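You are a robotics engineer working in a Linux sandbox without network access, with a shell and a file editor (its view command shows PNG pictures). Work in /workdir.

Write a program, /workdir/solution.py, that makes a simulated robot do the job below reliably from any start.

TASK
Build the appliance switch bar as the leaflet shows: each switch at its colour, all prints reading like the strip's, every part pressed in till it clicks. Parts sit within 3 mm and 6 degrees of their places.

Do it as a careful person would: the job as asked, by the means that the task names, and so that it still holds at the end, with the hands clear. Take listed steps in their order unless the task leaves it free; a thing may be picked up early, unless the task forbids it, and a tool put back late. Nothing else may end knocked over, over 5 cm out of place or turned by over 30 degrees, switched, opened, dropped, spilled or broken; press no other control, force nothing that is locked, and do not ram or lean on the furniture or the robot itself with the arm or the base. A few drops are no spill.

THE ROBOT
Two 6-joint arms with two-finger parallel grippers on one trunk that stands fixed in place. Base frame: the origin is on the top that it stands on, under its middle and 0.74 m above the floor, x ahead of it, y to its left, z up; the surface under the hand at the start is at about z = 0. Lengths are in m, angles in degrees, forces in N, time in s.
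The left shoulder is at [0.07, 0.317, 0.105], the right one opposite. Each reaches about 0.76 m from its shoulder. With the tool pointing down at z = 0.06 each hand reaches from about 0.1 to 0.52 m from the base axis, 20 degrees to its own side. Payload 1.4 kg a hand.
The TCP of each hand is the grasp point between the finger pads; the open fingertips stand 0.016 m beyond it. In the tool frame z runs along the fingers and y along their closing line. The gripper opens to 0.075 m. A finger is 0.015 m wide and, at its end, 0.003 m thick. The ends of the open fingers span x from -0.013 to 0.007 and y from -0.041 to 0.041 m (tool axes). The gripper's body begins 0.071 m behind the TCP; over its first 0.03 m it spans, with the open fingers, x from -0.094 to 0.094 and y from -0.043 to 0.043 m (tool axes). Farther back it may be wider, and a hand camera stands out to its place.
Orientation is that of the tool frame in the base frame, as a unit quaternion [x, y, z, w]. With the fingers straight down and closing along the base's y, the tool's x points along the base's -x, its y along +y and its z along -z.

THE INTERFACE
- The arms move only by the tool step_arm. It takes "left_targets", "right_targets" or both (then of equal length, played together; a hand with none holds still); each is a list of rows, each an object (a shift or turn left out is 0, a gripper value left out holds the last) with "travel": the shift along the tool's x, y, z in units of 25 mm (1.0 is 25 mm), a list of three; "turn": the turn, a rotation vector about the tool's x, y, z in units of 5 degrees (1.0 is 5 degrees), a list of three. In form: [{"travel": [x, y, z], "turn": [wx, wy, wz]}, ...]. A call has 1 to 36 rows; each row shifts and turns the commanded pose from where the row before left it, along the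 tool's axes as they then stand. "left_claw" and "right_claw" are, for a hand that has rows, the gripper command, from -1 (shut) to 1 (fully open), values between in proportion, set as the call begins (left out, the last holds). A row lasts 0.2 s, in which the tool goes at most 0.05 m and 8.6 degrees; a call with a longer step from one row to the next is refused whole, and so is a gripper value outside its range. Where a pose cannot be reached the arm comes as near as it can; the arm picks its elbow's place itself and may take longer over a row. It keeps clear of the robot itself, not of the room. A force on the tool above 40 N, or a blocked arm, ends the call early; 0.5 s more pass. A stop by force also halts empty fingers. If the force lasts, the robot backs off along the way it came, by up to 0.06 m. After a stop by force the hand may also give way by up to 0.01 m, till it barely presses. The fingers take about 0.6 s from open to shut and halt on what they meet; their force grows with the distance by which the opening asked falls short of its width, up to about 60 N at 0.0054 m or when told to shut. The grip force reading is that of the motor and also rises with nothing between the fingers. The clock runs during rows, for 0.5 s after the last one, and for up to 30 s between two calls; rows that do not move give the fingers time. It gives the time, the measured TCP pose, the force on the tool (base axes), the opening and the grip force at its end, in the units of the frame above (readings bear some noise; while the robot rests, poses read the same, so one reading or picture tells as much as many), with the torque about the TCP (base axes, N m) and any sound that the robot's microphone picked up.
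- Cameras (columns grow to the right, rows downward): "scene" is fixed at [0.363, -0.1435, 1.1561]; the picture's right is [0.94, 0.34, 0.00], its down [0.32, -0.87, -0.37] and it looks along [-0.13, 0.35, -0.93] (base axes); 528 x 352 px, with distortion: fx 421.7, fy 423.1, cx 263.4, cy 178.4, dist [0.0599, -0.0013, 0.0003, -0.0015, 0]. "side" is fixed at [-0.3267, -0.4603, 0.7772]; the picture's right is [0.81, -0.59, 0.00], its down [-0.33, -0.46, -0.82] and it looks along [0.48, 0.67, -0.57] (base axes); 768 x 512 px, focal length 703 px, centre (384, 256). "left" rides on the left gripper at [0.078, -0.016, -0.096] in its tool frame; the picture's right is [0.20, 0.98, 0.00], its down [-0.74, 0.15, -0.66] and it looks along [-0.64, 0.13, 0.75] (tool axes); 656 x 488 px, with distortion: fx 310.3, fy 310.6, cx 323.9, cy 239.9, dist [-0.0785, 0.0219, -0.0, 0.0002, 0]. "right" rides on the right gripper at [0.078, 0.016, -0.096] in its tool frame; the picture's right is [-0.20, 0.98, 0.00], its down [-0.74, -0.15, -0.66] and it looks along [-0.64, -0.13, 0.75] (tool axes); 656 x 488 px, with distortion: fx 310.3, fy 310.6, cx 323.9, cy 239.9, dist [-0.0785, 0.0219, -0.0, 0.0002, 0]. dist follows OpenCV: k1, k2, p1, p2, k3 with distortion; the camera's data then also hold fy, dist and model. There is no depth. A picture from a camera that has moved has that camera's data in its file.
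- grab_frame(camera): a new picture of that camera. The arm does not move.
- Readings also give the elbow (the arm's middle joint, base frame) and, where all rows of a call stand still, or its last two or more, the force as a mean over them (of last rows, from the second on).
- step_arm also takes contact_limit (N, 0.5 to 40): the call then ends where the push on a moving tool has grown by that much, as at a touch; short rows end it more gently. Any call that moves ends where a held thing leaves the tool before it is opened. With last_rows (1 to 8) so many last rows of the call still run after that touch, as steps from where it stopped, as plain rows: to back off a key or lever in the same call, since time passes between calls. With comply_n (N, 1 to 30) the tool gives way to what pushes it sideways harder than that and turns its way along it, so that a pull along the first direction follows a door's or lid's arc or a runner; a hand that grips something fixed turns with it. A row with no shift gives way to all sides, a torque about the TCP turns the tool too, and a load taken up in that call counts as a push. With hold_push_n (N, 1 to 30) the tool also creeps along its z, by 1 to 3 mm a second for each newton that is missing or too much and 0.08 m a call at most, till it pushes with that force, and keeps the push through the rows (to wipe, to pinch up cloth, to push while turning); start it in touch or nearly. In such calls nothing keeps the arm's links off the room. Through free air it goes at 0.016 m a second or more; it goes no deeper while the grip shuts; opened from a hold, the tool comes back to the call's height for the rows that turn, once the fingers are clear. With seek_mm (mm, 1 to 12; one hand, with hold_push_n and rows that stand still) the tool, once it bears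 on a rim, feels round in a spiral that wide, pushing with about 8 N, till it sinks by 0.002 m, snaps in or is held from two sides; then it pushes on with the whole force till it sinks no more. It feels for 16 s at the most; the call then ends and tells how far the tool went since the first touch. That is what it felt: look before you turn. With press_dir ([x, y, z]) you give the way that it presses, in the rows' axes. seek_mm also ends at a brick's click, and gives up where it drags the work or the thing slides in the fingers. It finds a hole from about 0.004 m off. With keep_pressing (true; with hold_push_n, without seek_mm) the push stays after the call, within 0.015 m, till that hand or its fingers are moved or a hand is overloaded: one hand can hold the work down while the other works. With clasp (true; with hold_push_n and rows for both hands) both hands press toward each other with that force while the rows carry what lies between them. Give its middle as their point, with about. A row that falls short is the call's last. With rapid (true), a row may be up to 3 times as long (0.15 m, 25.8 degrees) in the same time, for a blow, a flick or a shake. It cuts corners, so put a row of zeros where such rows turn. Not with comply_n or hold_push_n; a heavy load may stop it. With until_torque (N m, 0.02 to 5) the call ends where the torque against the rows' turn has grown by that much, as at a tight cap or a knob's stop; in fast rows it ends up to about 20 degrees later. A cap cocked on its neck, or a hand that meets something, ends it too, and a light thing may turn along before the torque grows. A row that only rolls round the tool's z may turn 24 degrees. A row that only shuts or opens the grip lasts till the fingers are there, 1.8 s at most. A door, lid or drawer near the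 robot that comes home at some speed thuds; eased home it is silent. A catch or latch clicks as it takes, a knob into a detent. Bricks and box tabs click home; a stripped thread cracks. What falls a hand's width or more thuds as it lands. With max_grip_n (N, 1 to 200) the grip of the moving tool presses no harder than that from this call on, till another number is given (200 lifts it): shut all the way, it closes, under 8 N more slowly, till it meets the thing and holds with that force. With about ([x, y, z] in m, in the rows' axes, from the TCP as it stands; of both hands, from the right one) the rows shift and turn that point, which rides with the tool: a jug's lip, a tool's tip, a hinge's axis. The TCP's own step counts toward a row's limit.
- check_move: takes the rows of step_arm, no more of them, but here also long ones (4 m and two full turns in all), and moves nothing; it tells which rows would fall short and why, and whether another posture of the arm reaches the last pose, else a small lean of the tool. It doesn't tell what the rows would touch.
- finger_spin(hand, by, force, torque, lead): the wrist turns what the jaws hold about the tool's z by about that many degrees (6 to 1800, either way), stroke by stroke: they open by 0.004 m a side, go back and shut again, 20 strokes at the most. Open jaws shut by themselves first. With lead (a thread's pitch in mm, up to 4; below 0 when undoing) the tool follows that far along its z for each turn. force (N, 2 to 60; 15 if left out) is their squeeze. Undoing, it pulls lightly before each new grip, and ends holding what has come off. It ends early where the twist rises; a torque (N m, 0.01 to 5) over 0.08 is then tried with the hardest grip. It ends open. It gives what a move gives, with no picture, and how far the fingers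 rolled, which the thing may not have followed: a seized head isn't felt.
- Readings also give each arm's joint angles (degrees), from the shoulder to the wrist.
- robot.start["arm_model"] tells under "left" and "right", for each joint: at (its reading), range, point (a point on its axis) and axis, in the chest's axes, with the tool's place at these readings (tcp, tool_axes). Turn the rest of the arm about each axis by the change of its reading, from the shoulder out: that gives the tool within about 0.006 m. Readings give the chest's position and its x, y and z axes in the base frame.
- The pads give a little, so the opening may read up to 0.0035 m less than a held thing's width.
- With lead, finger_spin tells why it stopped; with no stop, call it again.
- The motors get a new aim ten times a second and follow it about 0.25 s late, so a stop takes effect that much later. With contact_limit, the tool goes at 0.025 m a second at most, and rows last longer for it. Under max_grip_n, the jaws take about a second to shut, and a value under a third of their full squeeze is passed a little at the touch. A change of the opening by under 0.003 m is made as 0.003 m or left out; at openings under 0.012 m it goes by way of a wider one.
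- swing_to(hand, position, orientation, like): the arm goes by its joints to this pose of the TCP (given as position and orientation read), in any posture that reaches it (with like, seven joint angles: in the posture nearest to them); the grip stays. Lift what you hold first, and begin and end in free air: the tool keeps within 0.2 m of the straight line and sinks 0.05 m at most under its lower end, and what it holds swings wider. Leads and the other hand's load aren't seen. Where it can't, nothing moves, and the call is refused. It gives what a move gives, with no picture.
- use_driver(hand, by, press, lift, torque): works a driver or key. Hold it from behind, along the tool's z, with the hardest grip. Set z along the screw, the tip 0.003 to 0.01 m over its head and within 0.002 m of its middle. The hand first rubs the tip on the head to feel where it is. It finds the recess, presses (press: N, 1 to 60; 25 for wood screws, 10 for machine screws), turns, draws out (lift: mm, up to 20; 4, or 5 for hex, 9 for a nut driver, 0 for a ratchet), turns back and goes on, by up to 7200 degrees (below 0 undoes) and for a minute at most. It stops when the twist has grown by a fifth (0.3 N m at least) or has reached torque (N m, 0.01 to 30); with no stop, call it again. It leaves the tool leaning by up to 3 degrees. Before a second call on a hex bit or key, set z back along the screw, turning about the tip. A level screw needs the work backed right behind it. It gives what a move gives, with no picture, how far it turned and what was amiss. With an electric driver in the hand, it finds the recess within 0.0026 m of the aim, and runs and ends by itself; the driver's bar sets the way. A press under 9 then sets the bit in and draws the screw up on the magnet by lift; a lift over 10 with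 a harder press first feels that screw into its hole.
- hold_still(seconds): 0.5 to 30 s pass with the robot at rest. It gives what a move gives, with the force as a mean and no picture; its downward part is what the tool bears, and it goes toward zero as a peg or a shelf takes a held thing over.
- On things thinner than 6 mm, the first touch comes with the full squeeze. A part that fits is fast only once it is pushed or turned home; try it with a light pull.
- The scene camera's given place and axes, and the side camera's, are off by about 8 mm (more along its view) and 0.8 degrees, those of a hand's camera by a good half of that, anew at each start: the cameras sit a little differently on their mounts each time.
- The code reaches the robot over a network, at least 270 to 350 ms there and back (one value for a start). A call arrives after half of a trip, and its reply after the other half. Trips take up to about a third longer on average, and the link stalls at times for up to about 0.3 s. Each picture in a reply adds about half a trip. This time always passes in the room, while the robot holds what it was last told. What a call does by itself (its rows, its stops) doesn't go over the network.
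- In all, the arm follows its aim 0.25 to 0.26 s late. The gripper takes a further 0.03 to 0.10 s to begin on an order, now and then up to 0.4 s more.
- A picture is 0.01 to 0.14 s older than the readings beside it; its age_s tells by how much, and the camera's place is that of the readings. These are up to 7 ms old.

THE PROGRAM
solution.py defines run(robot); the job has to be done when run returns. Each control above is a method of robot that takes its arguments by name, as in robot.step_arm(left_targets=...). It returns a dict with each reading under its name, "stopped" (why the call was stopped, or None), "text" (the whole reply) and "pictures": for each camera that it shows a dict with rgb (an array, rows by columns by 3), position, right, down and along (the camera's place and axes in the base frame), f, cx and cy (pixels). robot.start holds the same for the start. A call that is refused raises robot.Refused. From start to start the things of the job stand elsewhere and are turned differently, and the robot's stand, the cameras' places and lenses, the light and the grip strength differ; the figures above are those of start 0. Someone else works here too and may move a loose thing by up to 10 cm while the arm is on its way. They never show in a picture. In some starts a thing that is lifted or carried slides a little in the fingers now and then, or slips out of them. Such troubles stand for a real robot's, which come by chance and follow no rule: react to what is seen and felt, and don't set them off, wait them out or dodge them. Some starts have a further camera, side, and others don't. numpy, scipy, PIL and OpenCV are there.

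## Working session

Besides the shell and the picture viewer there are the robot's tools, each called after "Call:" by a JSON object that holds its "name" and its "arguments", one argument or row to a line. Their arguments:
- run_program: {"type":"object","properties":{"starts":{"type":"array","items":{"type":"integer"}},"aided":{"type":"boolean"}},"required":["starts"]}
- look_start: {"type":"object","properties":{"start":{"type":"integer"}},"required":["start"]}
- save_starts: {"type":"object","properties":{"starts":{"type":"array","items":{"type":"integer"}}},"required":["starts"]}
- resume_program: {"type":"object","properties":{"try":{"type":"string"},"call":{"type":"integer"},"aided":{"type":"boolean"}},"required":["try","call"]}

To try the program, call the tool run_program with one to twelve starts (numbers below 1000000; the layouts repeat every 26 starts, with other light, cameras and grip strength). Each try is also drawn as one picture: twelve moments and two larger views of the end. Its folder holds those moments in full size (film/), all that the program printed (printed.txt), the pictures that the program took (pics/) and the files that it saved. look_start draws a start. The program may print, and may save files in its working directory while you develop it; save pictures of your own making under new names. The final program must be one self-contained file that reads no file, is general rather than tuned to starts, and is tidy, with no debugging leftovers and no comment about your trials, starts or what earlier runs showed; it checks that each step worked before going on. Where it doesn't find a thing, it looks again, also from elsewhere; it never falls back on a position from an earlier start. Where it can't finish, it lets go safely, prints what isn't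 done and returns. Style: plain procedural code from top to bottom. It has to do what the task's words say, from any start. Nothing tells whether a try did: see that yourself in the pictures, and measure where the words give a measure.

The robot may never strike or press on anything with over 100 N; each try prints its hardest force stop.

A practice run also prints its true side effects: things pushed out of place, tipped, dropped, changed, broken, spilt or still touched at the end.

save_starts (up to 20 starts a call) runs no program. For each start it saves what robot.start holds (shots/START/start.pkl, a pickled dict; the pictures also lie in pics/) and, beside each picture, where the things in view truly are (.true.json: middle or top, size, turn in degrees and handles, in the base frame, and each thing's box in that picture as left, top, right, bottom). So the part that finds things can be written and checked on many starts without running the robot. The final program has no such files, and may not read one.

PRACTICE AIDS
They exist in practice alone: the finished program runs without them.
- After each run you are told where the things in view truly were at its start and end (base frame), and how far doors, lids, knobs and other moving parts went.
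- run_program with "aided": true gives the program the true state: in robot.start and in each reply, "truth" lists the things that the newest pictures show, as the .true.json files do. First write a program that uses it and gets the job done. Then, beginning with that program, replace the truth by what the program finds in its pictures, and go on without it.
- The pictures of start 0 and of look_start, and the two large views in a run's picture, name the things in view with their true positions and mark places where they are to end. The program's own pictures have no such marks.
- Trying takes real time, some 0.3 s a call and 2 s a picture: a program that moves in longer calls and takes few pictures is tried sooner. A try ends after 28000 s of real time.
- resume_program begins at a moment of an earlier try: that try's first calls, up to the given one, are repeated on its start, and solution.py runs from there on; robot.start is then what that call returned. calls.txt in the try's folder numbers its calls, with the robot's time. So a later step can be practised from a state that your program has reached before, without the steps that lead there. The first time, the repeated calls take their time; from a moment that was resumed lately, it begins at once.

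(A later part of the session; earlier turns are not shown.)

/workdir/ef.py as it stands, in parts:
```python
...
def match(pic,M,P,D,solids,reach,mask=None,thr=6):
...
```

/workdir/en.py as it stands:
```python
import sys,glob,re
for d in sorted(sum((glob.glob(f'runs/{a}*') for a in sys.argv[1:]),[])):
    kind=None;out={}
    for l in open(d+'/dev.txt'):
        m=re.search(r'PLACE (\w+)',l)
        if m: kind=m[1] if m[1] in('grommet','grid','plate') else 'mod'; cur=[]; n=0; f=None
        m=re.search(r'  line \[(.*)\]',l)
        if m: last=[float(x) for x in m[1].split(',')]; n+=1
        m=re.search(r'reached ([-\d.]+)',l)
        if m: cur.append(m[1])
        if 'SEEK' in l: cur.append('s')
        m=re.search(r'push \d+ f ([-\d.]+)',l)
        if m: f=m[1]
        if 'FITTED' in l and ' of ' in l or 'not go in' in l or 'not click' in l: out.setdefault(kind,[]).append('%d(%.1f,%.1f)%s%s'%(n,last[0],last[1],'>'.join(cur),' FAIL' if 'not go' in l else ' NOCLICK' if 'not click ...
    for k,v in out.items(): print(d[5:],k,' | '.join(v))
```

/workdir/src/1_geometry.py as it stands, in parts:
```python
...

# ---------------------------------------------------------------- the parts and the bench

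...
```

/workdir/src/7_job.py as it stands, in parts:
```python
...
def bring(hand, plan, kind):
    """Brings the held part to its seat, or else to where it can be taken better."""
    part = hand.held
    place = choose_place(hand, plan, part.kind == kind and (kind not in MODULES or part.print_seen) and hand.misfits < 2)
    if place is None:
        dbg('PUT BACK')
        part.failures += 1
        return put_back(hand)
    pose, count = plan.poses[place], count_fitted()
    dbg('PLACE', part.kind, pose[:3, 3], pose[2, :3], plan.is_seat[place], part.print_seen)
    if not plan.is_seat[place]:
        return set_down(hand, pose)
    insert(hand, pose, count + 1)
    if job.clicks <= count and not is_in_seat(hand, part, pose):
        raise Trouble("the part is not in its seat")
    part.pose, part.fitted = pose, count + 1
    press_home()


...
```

Call:
{"name": "run_program", "arguments": {
  "starts": [0,14,18,19,22,23,24,5,2,7,9,20]
}}

```text
start 0: the program ran to its end; ended at 1243 s after 738 calls; force stops 0; side effects: none; picture: runs/020_start0/film.png
truly, at the start (base frame, m): cable grommet middle [0.185, 0.033, 0.008], turned 79.0 degrees; cable grommet middle [0.432, -0.024, 0.008], turned 90.0 degrees; grid frame middle [0.42, 0.465, 0.017], turned -90.0 degrees; red oven switch module middle [0.191, 0.104, 0.012], turned -147.0 degrees; blue fridge switch module middle [0.323, 0.581, 0.012], turned 138.0 degrees; green washer switch module middle [0.203, 0.317, 0.012], turned 142.0 degrees; yellow hood switch module middle [0.181, 0.491, 0.012], turned 23.0 degrees; fuse module middle [0.257, 0.553, 0.012], turned -120.0 degrees; fuse module middle [0.4, 0.696, 0.012], turned 71.0 degrees; fuse module middle [0.306, -0.003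, 0.012], turned 74.0 degrees; fuse module middle [0.442, 0.626, 0.012], turned -115.0 degrees; clip-on face plate middle [0.42, 0.155, 0.017], turned -90.0 degrees; red tap valve middle [0.415, -0.25, 0.035], turned -90.0 degrees; cross handle middle [0.33, -0.265, 0.007], turned -100.0 degrees; blue tap valve middle [0.415, -0.18, 0.035], turned -90.0 degrees; spout bush middle [0.33, -0.175, 0.011], turned -90.0 degrees
truly, at the end (base frame, m): cable grommet middle [0.285, 0.25, 0.024], turned 137.0 degrees; cable grommet middle [0.285, 0.37, 0.024], turned 76.0 degrees; grid frame middle [0.285, 0.31, 0.053], turned -90.0 degrees; red oven switch module middle [0.285, 0.401, 0.053], turned -91.0 degrees; blue fridge switch module middle [0.285, 0.349, 0.053], turned -90.0 degrees; green washer switch module middle [0.285, 0.297, 0.053], turned -90.0 degrees; yellow hood switch module middle [0.285, 0.245, 0.053], turned -90.0 degrees; fuse module middle [0.285, 0.375, 0.052], turned -90.0 degrees; fuse module middle [0.285, 0.323, 0.052], turned -90.0 degrees; fuse module middle [0.285, 0.219, 0.052], turned -90.0 degrees; fuse module middle [0.285, 0.271, 0.052], turned -90.0 degrees; clip-on face plate middle [0.285, 0.31, 0.062], turned -90.0 degrees; pillar base ring middle [0.245, -0.275, 0.004], turned -90.0 degrees; cross handle middle [0.33, -0.265, 0.007], turned -100.0 degrees; blue index button middle [0.245, -0.2, 0.008], turned -90.0 degrees; spout bush middle [0.33, -0.175, 0.011], turned -90.0 degrees

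start 14: the program ran to its end; ended at 1125 s after 331 calls; force stops 0; side effects: none; picture: runs/020_start14/film.png
truly, at the start (base frame, m): cable grommet middle [0.027, 0.094, 0.008], turned -73.0 degrees; cable grommet middle [0.139, -0.019, 0.008], turned -61.0 degrees; grid frame middle [0.37, 0.315, 0.017], turned -90.0 degrees; red oven switch module middle [0.281, -0.135, 0.012], turned 142.0 degrees; blue fridge switch module middle [0.223, 0.477, 0.012], turned 146.0 degrees; green washer switch module middle [0.157, 0.303, 0.012], turned -46.0 degrees; yellow hood switch module middle [0.291, 0.547, 0.012], turned -3.0 degrees; fuse module middle [0.098, 0.488, 0.012], turned -155.0 degrees; fuse module middle [0.278, 0.341, 0.012], turned -172.0 degrees; fuse module middle [0.317, 0.089, 0.012], turned -18.0 degrees; fuse module middle [0.035, 0.565, 0.012], turned 130.0 degrees; clip-on face plate middle [0.37, 0.005, 0.017], turned -90.0 degrees; blue tap valve middle [0.365, -0.33, 0.035], turned -90.0 degrees; red tap valve middle [0.365, -0.4, 0.035], turned -90.0 degrees; spout bush middle [0.28, -0.325, 0.011], turned -90.0 degrees; leaflet middle [0.534, 0.425, 0.133], turned -90.0 degrees
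truly, at the end (base frame, m): cable grommet middle [0.235, 0.22, 0.024], turned 115.0 degrees; cable grommet middle [0.235, 0.1, 0.024], turned 14.0 degrees; grid frame middle [0.235, 0.16, 0.053], turned -90.0 degrees; red oven switch module middle [0.281, -0.135, 0.012], turned 142.0 degrees; blue fridge switch module middle [0.235, 0.199, 0.053], turned -90.0 degrees; green washer switch module middle [0.149, 0.272, 0.012], turned -45.0 degrees; yellow hood switch module middle [0.235, 0.095, 0.053], turned -90.0 degrees; fuse module middle [0.098, 0.488, 0.012], turned -155.0 degrees; fuse module middle [0.278, 0.341, 0.012], turned -172.0 degrees; fuse module middle [0.317, 0.089, 0.012], turned -18.0 degrees; fuse module middle [0.035, 0.565, 0.012], turned 130.0 degrees; clip-on face plate middle [0.37, 0.005, 0.017], turned -90.0 degrees; spout bush middle [0.28, -0.325, 0.011], turned -90.0 degrees; valve shroud middle [0.205, -0.275, 0.017], turned -90.0 degrees; blue tap valve middle [0.365, -0.33, 0.035], turned -90.0 degrees; blue index button middle [0.195, -0.35, 0.008], turned -90.0 degrees
Not done, as no red could be fitted: switches, fuses, face plate.

start 18: the program ran to its end; ended at 1311 s after 680 calls; force stops 0; side effects: none; picture: runs/020_start18/film.png
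truly, at the start (base frame, m): cable grommet middle [0.269, -0.035, 0.008], turned -57.0 degrees; cable grommet middle [0.327, 0.089, 0.008], turned -161.0 degrees; grid frame middle [0.42, 0.465, 0.017], turned -90.0 degrees; red oven switch module middle [0.259, 0.082, 0.012], turned 168.0 degrees; blue fridge switch module middle [0.337, 0.606, 0.012], turned 158.0 degrees; green washer switch module middle [0.284, 0.686, 0.012], turned -102.0 degrees; yellow hood switch module middle [0.275, 0.517, 0.012], turned 30.0 degrees; fuse module middle [0.139, 0.472, 0.012], turned 46.0 degrees; fuse module middle [0.414, 0.669, 0.012], turned -2.0 degrees; fuse module middle [0.363, -0.077, 0.012], turned 57.0 degrees; fuse module middle [0.251, 0.592, 0.012], turned 48.0 degrees; clip-on face plate middle [0.42, 0.155, 0.017], turned -90.0 degrees; red tap valve middle [0.415, -0.25, 0.035], turned -90.0 degrees; cross handle middle [0.33, -0.265, 0.007], turned -100.0 degrees; blue tap valve middle [0.415, -0.18, 0.035], turned -90.0 degrees; spout bush middle [0.33, -0.175, 0.011], turned -90.0 degrees
truly, at the end (base frame, m): cable grommet middle [0.285, 0.37, 0.024], turned -45.0 degrees; cable grommet middle [0.285, 0.25, 0.024], turned -115.0 degrees; grid frame middle [0.285, 0.31, 0.053], turned -90.0 degrees; red oven switch module middle [0.218, 0.029, 0.012], turned 155.0 degrees; blue fridge switch module middle [0.337, 0.606, 0.012], turned 158.0 degrees; green washer switch module middle [0.284, 0.686, 0.012], turned -102.0 degrees; yellow hood switch module middle [0.285, 0.245, 0.053], turned -90.0 degrees; fuse module middle [0.139, 0.472, 0.012], turned 46.0 degrees; fuse module middle [0.414, 0.669, 0.012], turned -2.0 degrees; fuse module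 middle [0.363, -0.077, 0.012], turned 57.0 degrees; fuse module middle [0.251, 0.592, 0.012], turned 48.0 degrees; clip-on face plate middle [0.42, 0.155, 0.017], turned -90.0 degrees; pillar base ring middle [0.245, -0.275, 0.004], turned -90.0 degrees; cross handle middle [0.33, -0.265, 0.007], turned -100.0 degrees; blue index button middle [0.245, -0.2, 0.008], turned -90.0 degrees; spout bush middle [0.33, -0.175, 0.011], turned -90.0 degrees
Not done, as no red could be fitted: switches, fuses, face plate.

start 19: the program ran to its end; ended at 1068 s after 626 calls; force stops 0; side effects: none; picture: runs/020_start19/film.png
truly, at the start (base frame, m): cable grommet middle [0.169, 0.238, 0.008], turned 169.0 degrees; cable grommet middle [0.286, 0.03, 0.008], turned -85.0 degrees; grid frame middle [0.42, 0.465, 0.017], turned -90.0 degrees; red oven switch module middle [0.343, -0.048, 0.012], turned -95.0 degrees; blue fridge switch module middle [0.206, 0.314, 0.012], turned 167.0 degrees; green washer switch module middle [0.28, 0.702, 0.012], turned -45.0 degrees; yellow hood switch module middle [0.039, 0.613, 0.012], turned 172.0 degrees; fuse module middle [0.236, 0.532, 0.012], turned 59.0 degrees; fuse module middle [0.135, 0.621, 0.012], turned -3.0 degrees; fuse module middle [0.255, 0.109, 0.012], turned -18.0 degrees; fuse module middle [0.306, 0.563, 0.012], turned 75.0 degrees; clip-on face plate middle [0.42, 0.155, 0.017], turned -90.0 degrees; red tap valve middle [0.415, -0.25, 0.035], turned -90.0 degrees; cross handle middle [0.33, -0.265, 0.007], turned -100.0 degrees; blue tap valve middle [0.415, -0.18, 0.035], turned -90.0 degrees; spout bush middle [0.33, -0.175, 0.011], turned -90.0 degrees
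truly, at the end (base frame, m): cable grommet middle [0.285, 0.25, 0.024], turned -41.0 degrees; grid frame middle [0.285, 0.31, 0.053], turned -90.0 degrees; red oven switch module middle [0.285, 0.401, 0.053], turned -90.0 degrees; blue fridge switch module middle [0.285, 0.349, 0.053], turned -89.0 degrees; green washer switch module middle [0.244, 0.605, 0.018], turned -48.0 degrees; yellow hood switch module middle [0.285, 0.245, 0.053], turned -89.0 degrees; fuse module middle [0.236, 0.532, 0.012], turned 59.0 degrees; fuse module middle [0.123, 0.648, 0.017], turned -150.0 degrees; fuse module middle [0.255, 0.109, 0.012], turned -18.0 degrees; fuse module middle [0.324, 0.531, 0.012], turned 109.0 degrees; clip-on face plate middle [0.42, 0.155, 0.017], turned -90.0 degrees; pillar base ring middle [0.245, -0.275, 0.004], turned -90.0 degrees; cross handle middle [0.33, -0.265, 0.007], turned -100.0 degrees; blue index button middle [0.245, -0.2, 0.008], turned -90.0 degrees; spout bush middle [0.33, -0.175, 0.011], turned -90.0 degrees; red tap valve middle [0.415, -0.25, 0.035], turned -90.0 degrees
Not done, as no green could be fitted: switches, fuses, face plate.

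start 22: the program ran to its end; ended at 1296 s after 790 calls; force stops 0; side effects: none; picture: runs/020_start22/film.png
truly, at the start (base frame, m): cable grommet middle [0.213, 0.157, 0.008], turned -133.0 degrees; cable grommet middle [0.413, -0.035, 0.008], turned -36.0 degrees; grid frame middle [0.423, 0.472, 0.017], turned -90.0 degrees; red oven switch module middle [0.271, -0.011, 0.012], turned -136.0 degrees; blue fridge switch module middle [0.218, 0.551, 0.012], turned -37.0 degrees; green washer switch module middle [0.301, 0.514, 0.012], turned 152.0 degrees; yellow hood switch module middle [0.221, 0.655, 0.012], turned -133.0 degrees; fuse module middle [0.305, 0.608, 0.012], turned -124.0 degrees; fuse module middle [0.37, 0.717, 0.012], turned -154.0 degrees; fuse module middle [0.077, 0.075, 0.012], turned -150.0 degrees; fuse module middle [0.142, 0.313, 0.012], turned 105.0 degrees; clip-on face plate middle [0.42, 0.155, 0.017], turned -90.0 degrees; red tap valve middle [0.415, -0.25, 0.035], turned -90.0 degrees; cross handle middle [0.33, -0.265, 0.007], turned -100.0 degrees; blue tap valve middle [0.415, -0.18, 0.035], turned -90.0 degrees; spout bush middle [0.33, -0.175, 0.011], turned -90.0 degrees
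truly, at the end (base frame, m): cable grommet middle [0.285, 0.25, 0.024], turned -149.0 degrees; cable grommet middle [0.285, 0.37, 0.024], turned 11.0 degrees; grid frame middle [0.285, 0.31, 0.053], turned -90.0 degrees; red oven switch module middle [0.285, 0.401, 0.053], turned -90.0 degrees; blue fridge switch module middle [0.285, 0.349, 0.053], turned -90.0 degrees; green washer switch module middle [0.285, 0.297, 0.053], turned -91.0 degrees; yellow hood switch module middle [0.285, 0.245, 0.053], turned -90.0 degrees; fuse module middle [0.285, 0.375, 0.052], turned -90.0 degrees; fuse module middle [0.285, 0.323, 0.052], turned -90.0 degrees; fuse module middle [0.285, 0.219, 0.052], turned -90.0 degrees; fuse module middle [0.285, 0.271, 0.052], turned -90.0 degrees; clip-on face plate middle [0.285, 0.31, 0.062], turned -90.0 degrees; pillar base ring middle [0.245, -0.275, 0.004], turned -90.0 degrees; cross handle middle [0.33, -0.265, 0.007], turned -100.0 degrees; blue index button middle [0.245, -0.2, 0.008], turned -90.0 degrees; spout bush middle [0.33, -0.175, 0.011], turned -90.0 degrees

start 23: the program ran to its end; ended at 1384 s after 619 calls; force stops 0; side effects: none; picture: runs/020_start23/film.png
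truly, at the start (base frame, m): cable grommet middle [0.13, 0.156, 0.008], turned 106.0 degrees; cable grommet middle [0.208, 0.163, 0.008], turned -177.0 degrees; grid frame middle [0.42, 0.465, 0.017], turned -90.0 degrees; red oven switch module middle [0.2, 0.039, 0.012], turned 72.0 degrees; blue fridge switch module middle [0.156, 0.263, 0.012], turned 30.0 degrees; green washer switch module middle [0.198, 0.353, 0.012], turned -84.0 degrees; yellow hood switch module middle [0.358, 0.693, 0.012], turned -165.0 degrees; fuse module middle [0.311, 0.548, 0.012], turned -12.0 degrees; fuse module middle [0.211, 0.453, 0.012], turned -83.0 degrees; fuse module middle [0.286, 0.071, 0.012], turned -97.0 degrees; fuse module middle [0.139, 0.576, 0.012], turned -169.0 degrees; clip-on face plate middle [0.421, 0.156, 0.017], turned -90.0 degrees; red tap valve middle [0.415, -0.25, 0.035], turned -90.0 degrees; cross handle middle [0.33, -0.265, 0.007], turned -100.0 degrees; blue tap valve middle [0.415, -0.18, 0.035], turned -90.0 degrees; spout bush middle [0.33, -0.175, 0.011], turned -90.0 degrees
truly, at the end (base frame, m): cable grommet middle [0.285, 0.37, 0.024], turned 75.0 degrees; cable grommet middle [0.285, 0.25, 0.024], turned -177.0 degrees; grid frame middle [0.285, 0.31, 0.053], turned -90.0 degrees; red oven switch module middle [0.2, 0.039, 0.012], turned 72.0 degrees; blue fridge switch module middle [0.156, 0.263, 0.012], turned 30.0 degrees; green washer switch module middle [0.198, 0.353, 0.012], turned -84.0 degrees; yellow hood switch module middle [0.358, 0.693, 0.012], turned -165.0 degrees; fuse module middle [0.311, 0.548, 0.012], turned -12.0 degrees; fuse module middle [0.211, 0.453, 0.012], turned -83.0 degrees; fuse module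 middle [0.286, 0.071, 0.012], turned -97.0 degrees; fuse module middle [0.139, 0.576, 0.012], turned -169.0 degrees; clip-on face plate middle [0.421, 0.156, 0.017], turned -90.0 degrees; pillar base ring middle [0.245, -0.275, 0.004], turned -90.0 degrees; cross handle middle [0.33, -0.265, 0.007], turned -100.0 degrees; blue index button middle [0.245, -0.2, 0.008], turned -90.0 degrees; spout bush middle [0.33, -0.175, 0.011], turned -90.0 degrees
Not done, as no red could be fitted: switches, fuses, face plate.

start 24: the program ran to its end; ended at 1174 s after 419 calls; force stops 0; side effects: none; picture: runs/020_start24/film.png
truly, at the start (base frame, m): cable grommet middle [0.298, 0.06, 0.008], turned -101.0 degrees; cable grommet middle [0.186, 0.153, 0.008], turned -163.0 degrees; grid frame middle [0.42, 0.465, 0.017], turned -90.0 degrees; red oven switch module middle [0.146, 0.052, 0.012], turned 70.0 degrees; blue fridge switch module middle [0.149, 0.295, 0.012], turned 1.0 degrees; green washer switch module middle [0.362, 0.427, 0.012], turned -165.0 degrees; yellow hood switch module middle [0.295, 0.541, 0.012], turned -76.0 degrees; fuse module middle [0.057, 0.494, 0.012], turned -155.0 degrees; fuse module middle [0.133, 0.407, 0.012], turned -166.0 degrees; fuse module middle [0.126, -0.081, 0.012], turned 10.0 degrees; fuse module middle [0.315, 0.648, 0.012], turned 19.0 degrees; clip-on face plate middle [0.42, 0.155, 0.017], turned -90.0 degrees; red tap valve middle [0.415, -0.25, 0.035], turned -90.0 degrees; cross handle middle [0.33, -0.265, 0.007], turned -100.0 degrees; blue tap valve middle [0.415, -0.18, 0.035], turned -90.0 degrees; spout bush middle [0.33, -0.175, 0.011], turned -90.0 degrees
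truly, at the end (base frame, m): cable grommet middle [0.285, 0.37, 0.024], turned -56.0 degrees; cable grommet middle [0.285, 0.25, 0.024], turned -118.0 degrees; grid frame middle [0.285, 0.31, 0.053], turned -90.0 degrees; red oven switch module middle [0.285, 0.401, 0.053], turned -90.0 degrees; blue fridge switch module middle [0.149, 0.295, 0.012], turned 1.0 degrees; green washer switch module middle [0.285, 0.297, 0.053], turned -90.0 degrees; yellow hood switch module middle [0.285, 0.245, 0.053], turned -90.0 degrees; fuse module middle [0.221, 0.571, 0.017], turned 170.0 degrees; fuse module middle [0.133, 0.407, 0.012], turned -166.0 degrees; fuse module middle [0.126, -0.081, 0.012], turned 10.0 degrees; fuse module middle [0.315, 0.648, 0.012], turned 19.0 degrees; clip-on face plate middle [0.42, 0.155, 0.017], turned -90.0 degrees; pillar base ring middle [0.245, -0.275, 0.004], turned -90.0 degrees; cross handle middle [0.33, -0.265, 0.007], turned -100.0 degrees; blue index button middle [0.245, -0.2, 0.008], turned -90.0 degrees; spout bush middle [0.33, -0.175, 0.011], turned -90.0 degrees
Not done, as no blue could be fitted: switches, fuses, face plate.

start 5: the program ran to its end; ended at 3678 s after 1833 calls; force stops 0; side effects: none; picture: runs/020_start5/film.png
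truly, at the start (base frame, m): cable grommet middle [0.147, 0.09, 0.008], turned -5.0 degrees; cable grommet middle [0.09, -0.164, 0.008], turned -85.0 degrees; grid frame middle [0.42, 0.265, 0.017], turned -90.0 degrees; red oven switch module middle [0.103, 0.022, 0.012], turned -117.0 degrees; blue fridge switch module middle [0.211, 0.454, 0.012], turned 26.0 degrees; green washer switch module middle [0.126, 0.206, 0.012], turned 88.0 degrees; yellow hood switch module middle [0.262, 0.336, 0.012], turned -68.0 degrees; fuse module middle [0.359, 0.142, 0.012], turned -170.0 degrees; fuse module middle [0.333, 0.39, 0.012], turned 63.0 degrees; fuse module middle [0.426, -0.288, 0.012], turned 74.0 degrees; fuse module middle [0.21, 0.193, 0.012], turned -10.0 degrees; clip-on face plate middle [0.42, -0.045, 0.017], turned -90.0 degrees; blue tap valve middle [0.415, -0.38, 0.035], turned -90.0 degrees; spout bush middle [0.33, -0.375, 0.011], turned -90.0 degrees; valve shroud middle [0.255, -0.325, 0.017], turned -90.0 degrees; red tap valve middle [0.415, -0.45, 0.035], turned -90.0 degrees
truly, at the end (base frame, m): cable grommet middle [0.285, 0.05, 0.024], turned 161.0 degrees; cable grommet middle [0.285, 0.17, 0.024], turned -57.0 degrees; grid frame middle [0.285, 0.11, 0.053], turned -90.0 degrees; red oven switch module middle [0.285, 0.201, 0.053], turned -90.0 degrees; blue fridge switch module middle [0.344, 0.505, 0.018], turned -68.0 degrees; green washer switch module middle [0.285, 0.097, 0.053], turned -91.0 degrees; yellow hood switch module middle [0.285, 0.045, 0.053], turned -90.0 degrees; fuse module middle [0.301, 0.353, 0.017], turned 108.0 degrees; fuse module middle [0.344, 0.435, 0.012], turned 90.0 degrees; fuse module middle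 [0.144, -0.034, 0.012], turned -110.0 degrees; fuse module middle [0.246, 0.487, 0.012], turned -31.0 degrees; clip-on face plate middle [0.42, -0.045, 0.017], turned -90.0 degrees; valve shroud middle [0.255, -0.325, 0.017], turned -90.0 degrees; spout bush middle [0.33, -0.375, 0.011], turned -90.0 degrees; blue index button middle [0.245, -0.4, 0.008], turned -90.0 degrees; blue tap valve middle [0.415, -0.38, 0.035], turned -90.0 degrees
Not done, as no blue could be fitted: switches, fuses, face plate.

start 2: the program ran to its end; ended at 1449 s after 890 calls; force stops 0; side effects: none; picture: runs/020_start2/film.png
truly, at the start (base frame, m): cable grommet middle [0.419, -0.044, 0.008], turned 18.0 degrees; cable grommet middle [0.204, 0.244, 0.008], turned -14.0 degrees; grid frame middle [0.42, 0.465, 0.017], turned -90.0 degrees; red oven switch module middle [0.338, 0.13, 0.012], turned 166.0 degrees; blue fridge switch module middle [0.341, 0.672, 0.012], turned 82.0 degrees; green washer switch module middle [0.36, 0.293, 0.012], turned -1.0 degrees; yellow hood switch module middle [0.135, 0.545, 0.012], turned -68.0 degrees; fuse module middle [0.254, 0.635, 0.012], turned 158.0 degrees; fuse module middle [0.268, 0.52, 0.012], turned 73.0 degrees; fuse module middle [0.089, 0.153, 0.012], turned -4.0 degrees; fuse module middle [0.338, 0.562, 0.012], turned -152.0 degrees; clip-on face plate middle [0.42, 0.155, 0.017], turned -90.0 degrees; red tap valve middle [0.415, -0.25, 0.035], turned -90.0 degrees; cross handle middle [0.33, -0.265, 0.007], turned -100.0 degrees; blue tap valve middle [0.415, -0.18, 0.035], turned -90.0 degrees; spout bush middle [0.33, -0.175, 0.011], turned -90.0 degrees
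truly, at the end (base frame, m): cable grommet middle [0.285, 0.37, 0.025], turned 16.0 degrees; cable grommet middle [0.285, 0.25, 0.024], turned -29.0 degrees; grid frame middle [0.285, 0.31, 0.053], turned -90.0 degrees; red oven switch module middle [0.285, 0.401, 0.053], turned -90.0 degrees; blue fridge switch module middle [0.285, 0.349, 0.053], turned -90.0 degrees; green washer switch module middle [0.285, 0.297, 0.053], turned -89.0 degrees; yellow hood switch module middle [0.285, 0.245, 0.053], turned -90.0 degrees; fuse module middle [0.285, 0.271, 0.052], turned -90.0 degrees; fuse module middle [0.285, 0.375, 0.052], turned -90.0 degrees; fuse module middle [0.285, 0.219, 0.052], turned -90.0 degrees; fuse module middle [0.285, 0.323, 0.052], turned -90.0 degrees; clip-on face plate middle [0.285, 0.31, 0.062], turned -90.0 degrees; pillar base ring middle [0.245, -0.275, 0.004], turned -90.0 degrees; cross handle middle [0.33, -0.265, 0.007], turned -100.0 degrees; blue index button middle [0.245, -0.2, 0.008], turned -90.0 degrees; spout bush middle [0.33, -0.175, 0.011], turned -90.0 degrees
Not done: the grommet is in its place, but no click was heard.

start 7: the program ran to its end; ended at 2739 s after 1673 calls; force stops 0; side effects: none; picture: runs/020_start7/film.png
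truly, at the start (base frame, m): cable grommet middle [0.212, 0.182, 0.008], turned 98.0 degrees; cable grommet middle [0.082, 0.097, 0.008], turned -16.0 degrees; grid frame middle [0.42, 0.465, 0.017], turned -90.0 degrees; red oven switch module middle [0.359, -0.028, 0.012], turned -122.0 degrees; blue fridge switch module middle [0.268, 0.696, 0.012], turned -44.0 degrees; green washer switch module middle [0.368, 0.645, 0.012], turned -81.0 degrees; yellow hood switch module middle [0.132, 0.685, 0.012], turned 159.0 degrees; fuse module middle [0.337, 0.533, 0.012], turned 155.0 degrees; fuse module middle [0.188, 0.408, 0.012], turned 46.0 degrees; fuse module middle [0.366, 0.247, 0.012], turned 103.0 degrees; fuse module middle [0.157, 0.578, 0.012], turned 134.0 degrees; clip-on face plate middle [0.42, 0.155, 0.017], turned -90.0 degrees; red tap valve middle [0.415, -0.25, 0.035], turned -90.0 degrees; cross handle middle [0.33, -0.265, 0.007], turned -100.0 degrees; blue tap valve middle [0.415, -0.18, 0.035], turned -90.0 degrees; spout bush middle [0.33, -0.175, 0.011], turned -90.0 degrees
truly, at the end (base frame, m): cable grommet middle [0.285, 0.37, 0.024], turned -45.0 degrees; grid frame middle [0.285, 0.31, 0.053], turned -90.0 degrees; red oven switch module middle [0.285, 0.401, 0.053], turned -90.0 degrees; blue fridge switch module middle [0.224, 0.688, 0.018], turned -49.0 degrees; green washer switch module middle [0.285, 0.297, 0.053], turned -90.0 degrees; yellow hood switch module middle [0.285, 0.245, 0.053], turned -91.0 degrees; fuse module middle [0.322, 0.537, 0.012], turned 110.0 degrees; fuse module middle [0.247, 0.527, 0.012], turned -9.0 degrees; fuse module middle [0.282, 0.048, 0.017], turned -170.0 degrees; fuse module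 middle [0.16, 0.577, 0.012], turned 133.0 degrees; clip-on face plate middle [0.42, 0.155, 0.017], turned -90.0 degrees; pillar base ring middle [0.245, -0.275, 0.004], turned -90.0 degrees; cross handle middle [0.33, -0.265, 0.007], turned -100.0 degrees; blue index button middle [0.245, -0.2, 0.008], turned -90.0 degrees; spout bush middle [0.33, -0.175, 0.011], turned -90.0 degrees; red tap valve middle [0.415, -0.25, 0.035], turned -90.0 degrees
Not done, as no blue could be fitted: switches, fuses, face plate.

start 9: the program ran to its end; ended at 1338 s after 845 calls; force stops 0; side effects: none; picture: runs/020_start9/film.png
truly, at the start (base frame, m): cable grommet middle [0.187, 0.005, 0.008], turned -140.0 degrees; cable grommet middle [0.416, -0.024, 0.008], turned -14.0 degrees; grid frame middle [0.42, 0.465, 0.017], turned -90.0 degrees; red oven switch module middle [0.137, 0.09, 0.012], turned 72.0 degrees; blue fridge switch module middle [0.332, 0.513, 0.012], turned 110.0 degrees; green washer switch module middle [0.09, 0.486, 0.012], turned 33.0 degrees; yellow hood switch module middle [0.302, 0.719, 0.012], turned -141.0 degrees; fuse module middle [0.203, 0.276, 0.012], turned -129.0 degrees; fuse module middle [0.277, 0.592, 0.012], turned 167.0 degrees; fuse module middle [0.298, 0.129, 0.012], turned 21.0 degrees; fuse module middle [0.208, 0.47, 0.012], turned 174.0 degrees; clip-on face plate middle [0.42, 0.155, 0.017], turned -90.0 degrees; red tap valve middle [0.415, -0.25, 0.035], turned -90.0 degrees; cross handle middle [0.33, -0.265, 0.007], turned -100.0 degrees; blue tap valve middle [0.415, -0.18, 0.035], turned -90.0 degrees; spout bush middle [0.33, -0.175, 0.011], turned -90.0 degrees
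truly, at the end (base frame, m): cable grommet middle [0.285, 0.25, 0.024], turned 12.0 degrees; cable grommet middle [0.285, 0.37, 0.024], turned 61.0 degrees; grid frame middle [0.285, 0.31, 0.053], turned -90.0 degrees; red oven switch module middle [0.285, 0.401, 0.053], turned -90.0 degrees; blue fridge switch module middle [0.285, 0.349, 0.053], turned -90.0 degrees; green washer switch module middle [0.285, 0.297, 0.053], turned -90.0 degrees; yellow hood switch module middle [0.285, 0.245, 0.053], turned -90.0 degrees; fuse module middle [0.285, 0.271, 0.052], turned -90.0 degrees; fuse module middle [0.285, 0.375, 0.052], turned -90.0 degrees; fuse module middle [0.285, 0.219, 0.052], turned -90.0 degrees; fuse module middle [0.285, 0.323, 0.052], turned -90.0 degrees; clip-on face plate middle [0.285, 0.31, 0.062], turned -90.0 degrees; pillar base ring middle [0.245, -0.275, 0.004], turned -90.0 degrees; cross handle middle [0.33, -0.265, 0.007], turned -100.0 degrees; blue index button middle [0.245, -0.2, 0.008], turned -90.0 degrees; spout bush middle [0.33, -0.175, 0.011], turned -90.0 degrees

start 20: the program ran to its end; ended at 1256 s after 781 calls; force stops 0; side effects: none; picture: runs/020_start20/film.png
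truly, at the start (base frame, m): cable grommet middle [0.217, 0.251, 0.008], turned 15.0 degrees; cable grommet middle [0.172, 0.136, 0.008], turned 107.0 degrees; grid frame middle [0.42, 0.465, 0.017], turned -90.0 degrees; red oven switch module middle [0.362, 0.298, 0.012], turned 177.0 degrees; blue fridge switch module middle [0.125, 0.661, 0.012], turned -62.0 degrees; green washer switch module middle [0.262, 0.719, 0.012], turned 98.0 degrees; yellow hood switch module middle [0.224, 0.526, 0.012], turned -2.0 degrees; fuse module middle [0.324, 0.612, 0.012], turned -177.0 degrees; fuse module middle [0.209, 0.656, 0.012], turned -14.0 degrees; fuse module middle [0.281, 0.022, 0.012], turned -135.0 degrees; fuse module middle [0.372, 0.706, 0.012], turned -8.0 degrees; clip-on face plate middle [0.42, 0.155, 0.017], turned -90.0 degrees; red tap valve middle [0.415, -0.25, 0.035], turned -90.0 degrees; cross handle middle [0.33, -0.265, 0.007], turned -100.0 degrees; blue tap valve middle [0.415, -0.18, 0.035], turned -90.0 degrees; spout bush middle [0.33, -0.175, 0.011], turned -90.0 degrees
truly, at the end (base frame, m): cable grommet middle [0.285, 0.37, 0.024], turned 55.0 degrees; cable grommet middle [0.285, 0.25, 0.024], turned 166.0 degrees; grid frame middle [0.285, 0.31, 0.053], turned -90.0 degrees; red oven switch module middle [0.285, 0.401, 0.053], turned -90.0 degrees; blue fridge switch module middle [0.285, 0.349, 0.053], turned -90.0 degrees; green washer switch module middle [0.285, 0.297, 0.053], turned -90.0 degrees; yellow hood switch module middle [0.285, 0.245, 0.053], turned -90.0 degrees; fuse module middle [0.285, 0.375, 0.052], turned -90.0 degrees; fuse module middle [0.285, 0.323, 0.052], turned -90.0 degrees; fuse module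 middle [0.285, 0.219, 0.052], turned -91.0 degrees; fuse module middle [0.285, 0.271, 0.052], turned -90.0 degrees; clip-on face plate middle [0.285, 0.31, 0.062], turned -90.0 degrees; pillar base ring middle [0.245, -0.275, 0.004], turned -90.0 degrees; cross handle middle [0.33, -0.265, 0.007], turned -100.0 degrees; spout bush middle [0.33, -0.175, 0.011], turned -90.0 degrees; red tap valve middle [0.415, -0.25, 0.035], turned -90.0 degrees
```

```bash
cd /workdir && cat > sm.py <<'E'
# sm.py RUN : one line of events a start
import sys,glob,re,collections
for d in sorted(sum((glob.glob(f'runs/{a}*') for a in sys.argv[1:]),[])):
    out=[];last=None;n=0
    for l in open(d+'/dev.txt'):
        m=re.match(r'\[(\d+) (\d+)s v(-?\d+)\] *(.*)',l)
        if not m:
            if 'Error' in l: out.append(l.strip())
            continue
        t=m[4];e=None
        if t.startswith('TROUBLE'): e='!'+('slip' if 'left the tool' in t else t[8:].replace('the part ','').replace('the ','')[:22])
        elif t.startswith('FITTED'): e=t.split()[1][:3].upper()+('' if t.split()[2]==t.split()[4] else '?')
        elif t.startswith('NOGRASP'): e='nograsp'
        elif t.startswith('PUT BACK'): e='putback'
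        elif t.startswith('PRESS'): e='press'
        elif t.startswith('SEEK'): e='seek'
        elif t.startswith('refit False'): e='lost'
        elif t.startswith('PICK'): e='.'
        elif 'pop' in t and 'heard' in t: e='POP'
        elif t.startswith('real'): e=' '+t
        if e=='.': out.append('.'); last=None
        elif e and e==last: n+=1; out[-1]=re.sub(r'(x\d+)?(@\d+ )$',r'x%d\2'%n,out[-1])
        elif e: out.append(e+('@'+m[3] if e[0] in '!nlpP' and e!='PLA' else '')+' '); last=e; n=1
    s=''.join(out); print(d[5:],s if len(s)<900 else s[:600]+' ... '+s[-250:])
E
python sm.py 020
```

```text
020_start0 .seek GRO .GRO .GRI .!no clear way for arm@31 .!fingers did not get ro@32 .!fingers did not get ro@33 .!no clear way for arm@33 .!fingers did not get ro@34 ..!fingers did not get ro@38 ..YEL? press@46 ...GRE ..!slip@62 ...seek BLU .!fingers did not get ro@74 .....seek !did not go in@86 seek !did not click@91 .seek RED ..FUS ...seek FUS ..FUS ....seek FUS .PLA  real time 950 cpu 118 
020_start14 .GRO .lost@25 .seek GRO .GRI nograsp@40 ..BLU nograsp@49 ..YEL nograsp@56 !can't be got at@56 nograsp@56 !no clear way for arm@56 nograsp@56 !arm fell short@57 nograsp@57 !can't be got at@57 nograsp@57 !can't be got at@57 nograsp@57 !can't be got at@57 nograsp@57 !can't be got at@57 nograsp@57 !can't be got at@57 nograsp@57 !can't be got at@57 nograsp@57 !can't be got at@57 nograsp@57 !can't be got at@57 nograsp@57 !can't be got at@57 nograsp@57 !can't be got at@57 nograsp@57 !can't be got at@57 nograsp@57 !can't be got at@57 nograsp@57 !can't be got at@57 nograsp@57 !can't be got at@57 nogras ... ot at@57 nograsp@57 !can't be got at@57 nograsp@57 !can't be got at@57 nograsp@57 !can't be got at@57 nograsp@57 !can't be got at@57 nograsp@57 !can't be got at@57 nograsp@57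 !can't be got at@57 nograsp@57 !can't be got at@57  real time 1783 cpu 624 
020_start18 .GRO .seek !did not go in@19 seek !did not click@21 .seek !did not clickx2@27 .seek GRO .GRI ..YEL ..!slip@52 ..lost@56 ..lost@58 ..lost@60 ..lost@62 ..lost@64 ..lost@66 ..lost@68 ..lost@70 ..lost@72 ..lost@74 ..lost@76 ..lost@78 ..lost@80 ..lost@82 ..lost@84 ..lost@86 ..lost@88 ..lost@90 ..lost@92 ..lost@94 ..lost@96 ..lost@98 ..lost@100 ..lost@102 ..lost@104 ..lost@106 ..lost@108 ..lost@110 ..lost@112 ..lost@114 ..lost@116 ..lost@118 ..lost@120 ..lost@122 ..lost@124 ..lost@126 ..lost@128 ..lost@130  real time 1078 cpu 154 
020_start19 .!no clear way for arm@14 .GRO .seek !did not go in@24 GRO .GRI ..YEL nograspx2@42 ........RED nograspx2@62 .!no clear way for arm@65 .!no clear way for arm@65 .!no clear way for arm@65 .!no clear way for arm@65 .!no clear way for arm@65 .!no clear way for arm@65 .!no clear way for arm@65 ...!fingers did not get ro@70 ..BLU ......lost@105  real time 1002 cpu 159 
020_start2 .GRO .POP@24 !did not click@24 seek !did not go in@29 .!did not click@37 seek !did not click@40 .seek GRO? pressx5@49 .GRI ..BLU ...seek !did not go in@82 YEL ....seek GRE ....!no clear way for arm@105 ...RED ...FUS ..FUS ...FUS .!no clear way for arm@149 ..!arm fell short@151 .!arm fell short@152 .!fingers did not get ro@153 .!no clear way for arm@153 .!no clear way for arm@153 .!no clear way for arm@153 ...FUS .seek PLA  real time 1252 cpu 172 
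020_start20 .!no clear way for arm@12 .seek !did not go in@16 GRO nograspx2@18 .lost@21 .lost@23 .lost@25 .lost@27 .!did not click@32 seek !did not go in@35 ..!did not click@42 seek !did not click@47 .GRO .seek GRI ..YEL ..GRE ....RED ..!fingers did not get ro@89 ....BLU ...FUS ..FUS ..seek !did not click@129 FUS nograsp@134 .!fingers did not get ro@135 nograsp@135 ..!fingers did not get ro@137 .!fingers did not get ro@138 .!fingers did not get ro@139 ..FUS .PLA  real time 1057 cpu 134 
020_start22 .seek !did not go in@20 GRO .GRO .GRI ..seek RED nograsp@48 ....seek !did not go in@61 .seek GRE ...BLU nograsp@76 .......YEL ..FUS ..!did not click@115 seek !did not click@120 .FUS ....FUS nograsp@139 .!no clear way for arm@141 .!no clear way for arm@141 ..!fingers did not get ro@143 ..FUS .!is not seen in fingers@157 seek !did not go in@160 .seek PLA  real time 1098 cpu 131 
020_start23 .GRO .seek GRO .GRI .!no clear way for arm@25 .!fingers did not get ro@26 .!fingers did not get ro@27 .!fingers did not get ro@28 .!fingers did not get ro@29 .!fingers did not get ro@30 .!fingers did not get ro@31 .!fingers did not get ro@32 .!fingers did not get ro@33 .!fingers did not get ro@34 .!fingers did not get ro@35 .!fingers did not get ro@36 .!fingers did not get ro@37 .!fingers did not get ro@38 .!fingers did not get ro@39 .!fingers did not get ro@40 .!fingers did not get ro@41 .!fingers did not get ro@42 .!fingers did not get ro@43 .!fingers did not get ro@44 .!fingers did not get  ... ingers did not get ro@97 .!fingers did not get ro@98 .!fingers did not get ro@99 .!fingers did not get ro@100 .!fingers did not get ro@101 .!fingers did not get ro@102 .!fingers did not get ro@103 .!fingers did not get ro@104  real time 1849 cpu 595 
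020_start24 .seek !did not go in@22 GRO .GRO .GRI ...seek !did not go in@45 GRE ..RED nograsp@57 ....YEL .nograsp@74 .nograsp@75 !can't be got at@75 nograsp@75 !can't be got at@75 nograsp@75 !can't be got at@75 nograsp@75 !can't be got at@75 nograsp@75 !can't be got at@75 nograsp@75 !can't be got at@75 nograsp@75 !can't be got at@75 nograsp@75 !can't be got at@75 nograsp@75 !can't be got at@75 nograsp@75 !can't be got at@75 nograsp@75 !can't be got at@75 nograsp@75 !can't be got at@75 nograsp@75 !can't be got at@75 nograsp@75 !can't be got at@75 nograsp@75 !can't be got at@75 nograsp@75 !can't be got at@7 ... ot at@75 nograsp@75 !can't be got at@75 nograsp@75 !can't be got at@75 nograsp@75 !can't be got at@75 nograsp@75 !can't be got at@75 nograsp@75 !can't be got at@75 nograsp@75 !can't be got at@75 nograsp@75 !can't be got at@75  real time 1774 cpu 568 
020_start5 .GRO .!did not click@27 .seek !did not go in@32 seek !did not go in@34 .seek !did not go in@39 GRO .seek GRI ..GRE ..seek RED ...YEL .....!is out of sight@88 .!is out of sight@89 .!is out of sight@90 .!is out of sight@91 .!is out of sight@92 .!is out of sight@93 ...!no clear way for arm@111 ..!no clear way for arm@114 ........................................lost@368 ................lost@479 .. real time 2636 cpu 618 
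020_start7 .GRO .POP@29 !did not click@29 seek !did not go in@33 .seek !did not go in@38 GRO .GRI ..seek RED ........GRE ..!fingers did not get ro@80 ...YEL ...............lost@175 ..................nograsp@297 .lost@298 ......................lost@433 ........ real time 1958 cpu 305 
020_start9 .!did not click@18 seek !did not click@20 .seek !did not click@26 POP@28 !did not click@28 .GRO .GRO .GRI ..seek BLU ..GRE ......seek !did not go in@80 RED ....seek YEL .!did not clickx2@104 .!did not clickx2@112 ...FUS ...FUS ..FUS nograsp@146 .FUS? press@153 .PLA  real time 1002 cpu 90 
```

```bash
cd /workdir && python en.py 020 | grep -E "grommet" | cut -c1-420; grep -n -B22 -A3 -m1 "heard: pop" runs/020_start2/dev.txt | grep -vE "look" | cut -c1-170
```

```text
020_start0 grommet 2(0.4,0.0)3.1>-0.6>s f17.7 | 3(0.4,0.0)0.0 f21.6
020_start14 grommet 5(-0.5,-0.2)1.2 f18.2 | 3(0.0,-0.0)4.1>0.8>s f18.1
020_start18 grommet 2(0.5,0.2)0.5 f15.5 | 2(-0.1,0.5)4.4>3.7>s FAIL | 2(-0.1,0.5)4.4>2.1>s NOCLICK | 3(0.3,0.1)4.7>1.2>s NOCLICK | 2(-0.1,-0.3)-0.6 NOCLICK | 2(0.0,-0.0)3.9>0.6>s f20.2
020_start19 grommet 2(-0.2,0.4)0.5 f16.6 | 4(-0.2,-0.2)4.7>3.9>s FAIL | 2(0.4,0.5)0.3 f15.3
020_start2 grommet 2(-0.5,-0.3)0.4 f18.7 | 4(0.2,-0.1)0.4 NOCLICK | 5(1.9,-0.3)3.9>3.5>s FAIL | 5(-0.1,0.6)0.1 NOCLICK | 3(0.1,-0.6)4.3>-0.1>s NOCLICK | 5(1.4,0.2)4.8>1.4>s f33.8
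020_start20 grommet 2(-0.2,-0.4)4.2>3.7>s FAIL | 2(-0.0,-0.7)0.7 f20.5 | 2(0.4,0.0)1.6 NOCLICK | 3(0.0,0.2)6.9>5.5>s FAIL | 3(-0.0,0.2)2.4 NOCLICK | 5(-0.9,0.4)3.0>0.1>s NOCLICK | 5(-0.5,0.1)0.3 f20.9
020_start22 grommet 5(0.3,0.5)4.6>4.0>s FAIL | 5(-0.5,0.7)2.8 f18.3 | 4(-0.3,-0.3)0.7 f21.9
020_start23 grommet 2(-0.0,-0.6)0.6 f14.7 | 4(-0.5,-0.0)3.2>-0.3>s f16.7
020_start24 grommet 3(-0.3,0.4)3.7>3.4>s FAIL | 3(-0.5,-0.3)0.1 f19.5 | 2(0.0,-0.1)-0.0 f20.9
020_start5 grommet 3(0.6,-0.0)1.0 f17.6 | 4(0.1,-0.2)2.7 NOCLICK | 2(0.5,-0.0)5.0>4.0>s FAIL | 2(0.2,-0.2)4.8>4.1>s FAIL | 2(-0.3,0.2)4.5>4.4>s FAIL | 4(0.6,0.1)0.2 f18.5
020_start7 grommet 3(0.1,-0.3)0.6 f20.2 | 3(0.1,-0.1)0.9 NOCLICK | 4(-0.0,-0.4)4.6>4.4>s FAIL | 2(0.5,0.3)5.0>4.5>s FAIL | 2(-0.0,-0.1)0.5 f17.9
020_start9 grommet 5(-0.7,-1.1)1.0 NOCLICK | 2(-0.1,0.0)2.8>1.1>s NOCLICK | 3(0.1,-0.3)3.5>2.8>s NOCLICK | 2(-0.5,-0.1)-0.9 NOCLICK | 3(0.5,0.2)-0.1 f20.0 | 2(-0.1,0.4)0.2 f21.5
57-[80 113s v20] PLACE grommet [-60.    0.   23.7] [0. 0. 1.] True False
59-[83 119s v21]   hold 0.49 0.51 n 53 w 25.0 [ 0. -0.  0. -0. -0.  0.]
60-[83 119s v21]   line [-6.6, 0.5, 33.4, 0.1, -0.1, -0.1] True
62-[87 124s v22]   hold 0.58 0.60 n 45 w 25.0 [-0.  0.  0. -0.  0. -0.]
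63-[87 124s v22]   line [-0.1, 0.8, 0.1, 0.1, 0.3, 0.3] True
65-[89 125s v23]   hold 0.47 0.55 n 49 w 25.0 [ 0.  0.  0. -0. -0. -0.]
66-[89 125s v23]   line [0.5, -0.9, 0.7, -0.3, 0.0, 0.2] True
68-[91 127s v24]   hold 0.53 0.57 n 47 w 25.0 [-0.  0. -0. -0. -0. -0.]
69-[91 127s v24]   line [0.2, -0.1, 0.7, -0.1, 0.1, 0.2] True
70-[92 129s v24]    enter -1 reached 0.4 [ 0.1 -0.4] [0.3, -0.6, 4.2]
71-[93 130s v24]    push 6 f 7.0 moved [ 0.3  0.1 -0.8]
72-[94 132s v24]    push 11 f 9.9 moved [ 0.3  0.4 -1.6]
73-[95 132s v24]    push 16 f 15.7 moved [ 0.4  0.5 -2.3]
74-[96 134s v24]    push 21 f 21.2 moved [ 0.3  0.5 -2.6]
75-[97 134s v24]    push 26 f 24.5 moved [ 0.3  0.1 -4.1]
76-[98 136s v24]    push 31 f 28.4 moved [ 0.5 -0.2 -4.9]
77-[99 136s v24]   REPLY step_arm None | ['heard: snap'] ['heard']
78-[99 136s v24]    push 36 f 33.1 moved [ 1.2 -1.9 -6.8]
79:[100 136s v24]   REPLY step_arm None | ['heard: pop'] ['heard']
80-[101 140s v24] TROUBLE the part did not click
81-[103 143s v24] PLACE grommet [-60.    0.   23.7] [0. 0. 1.] True False
```

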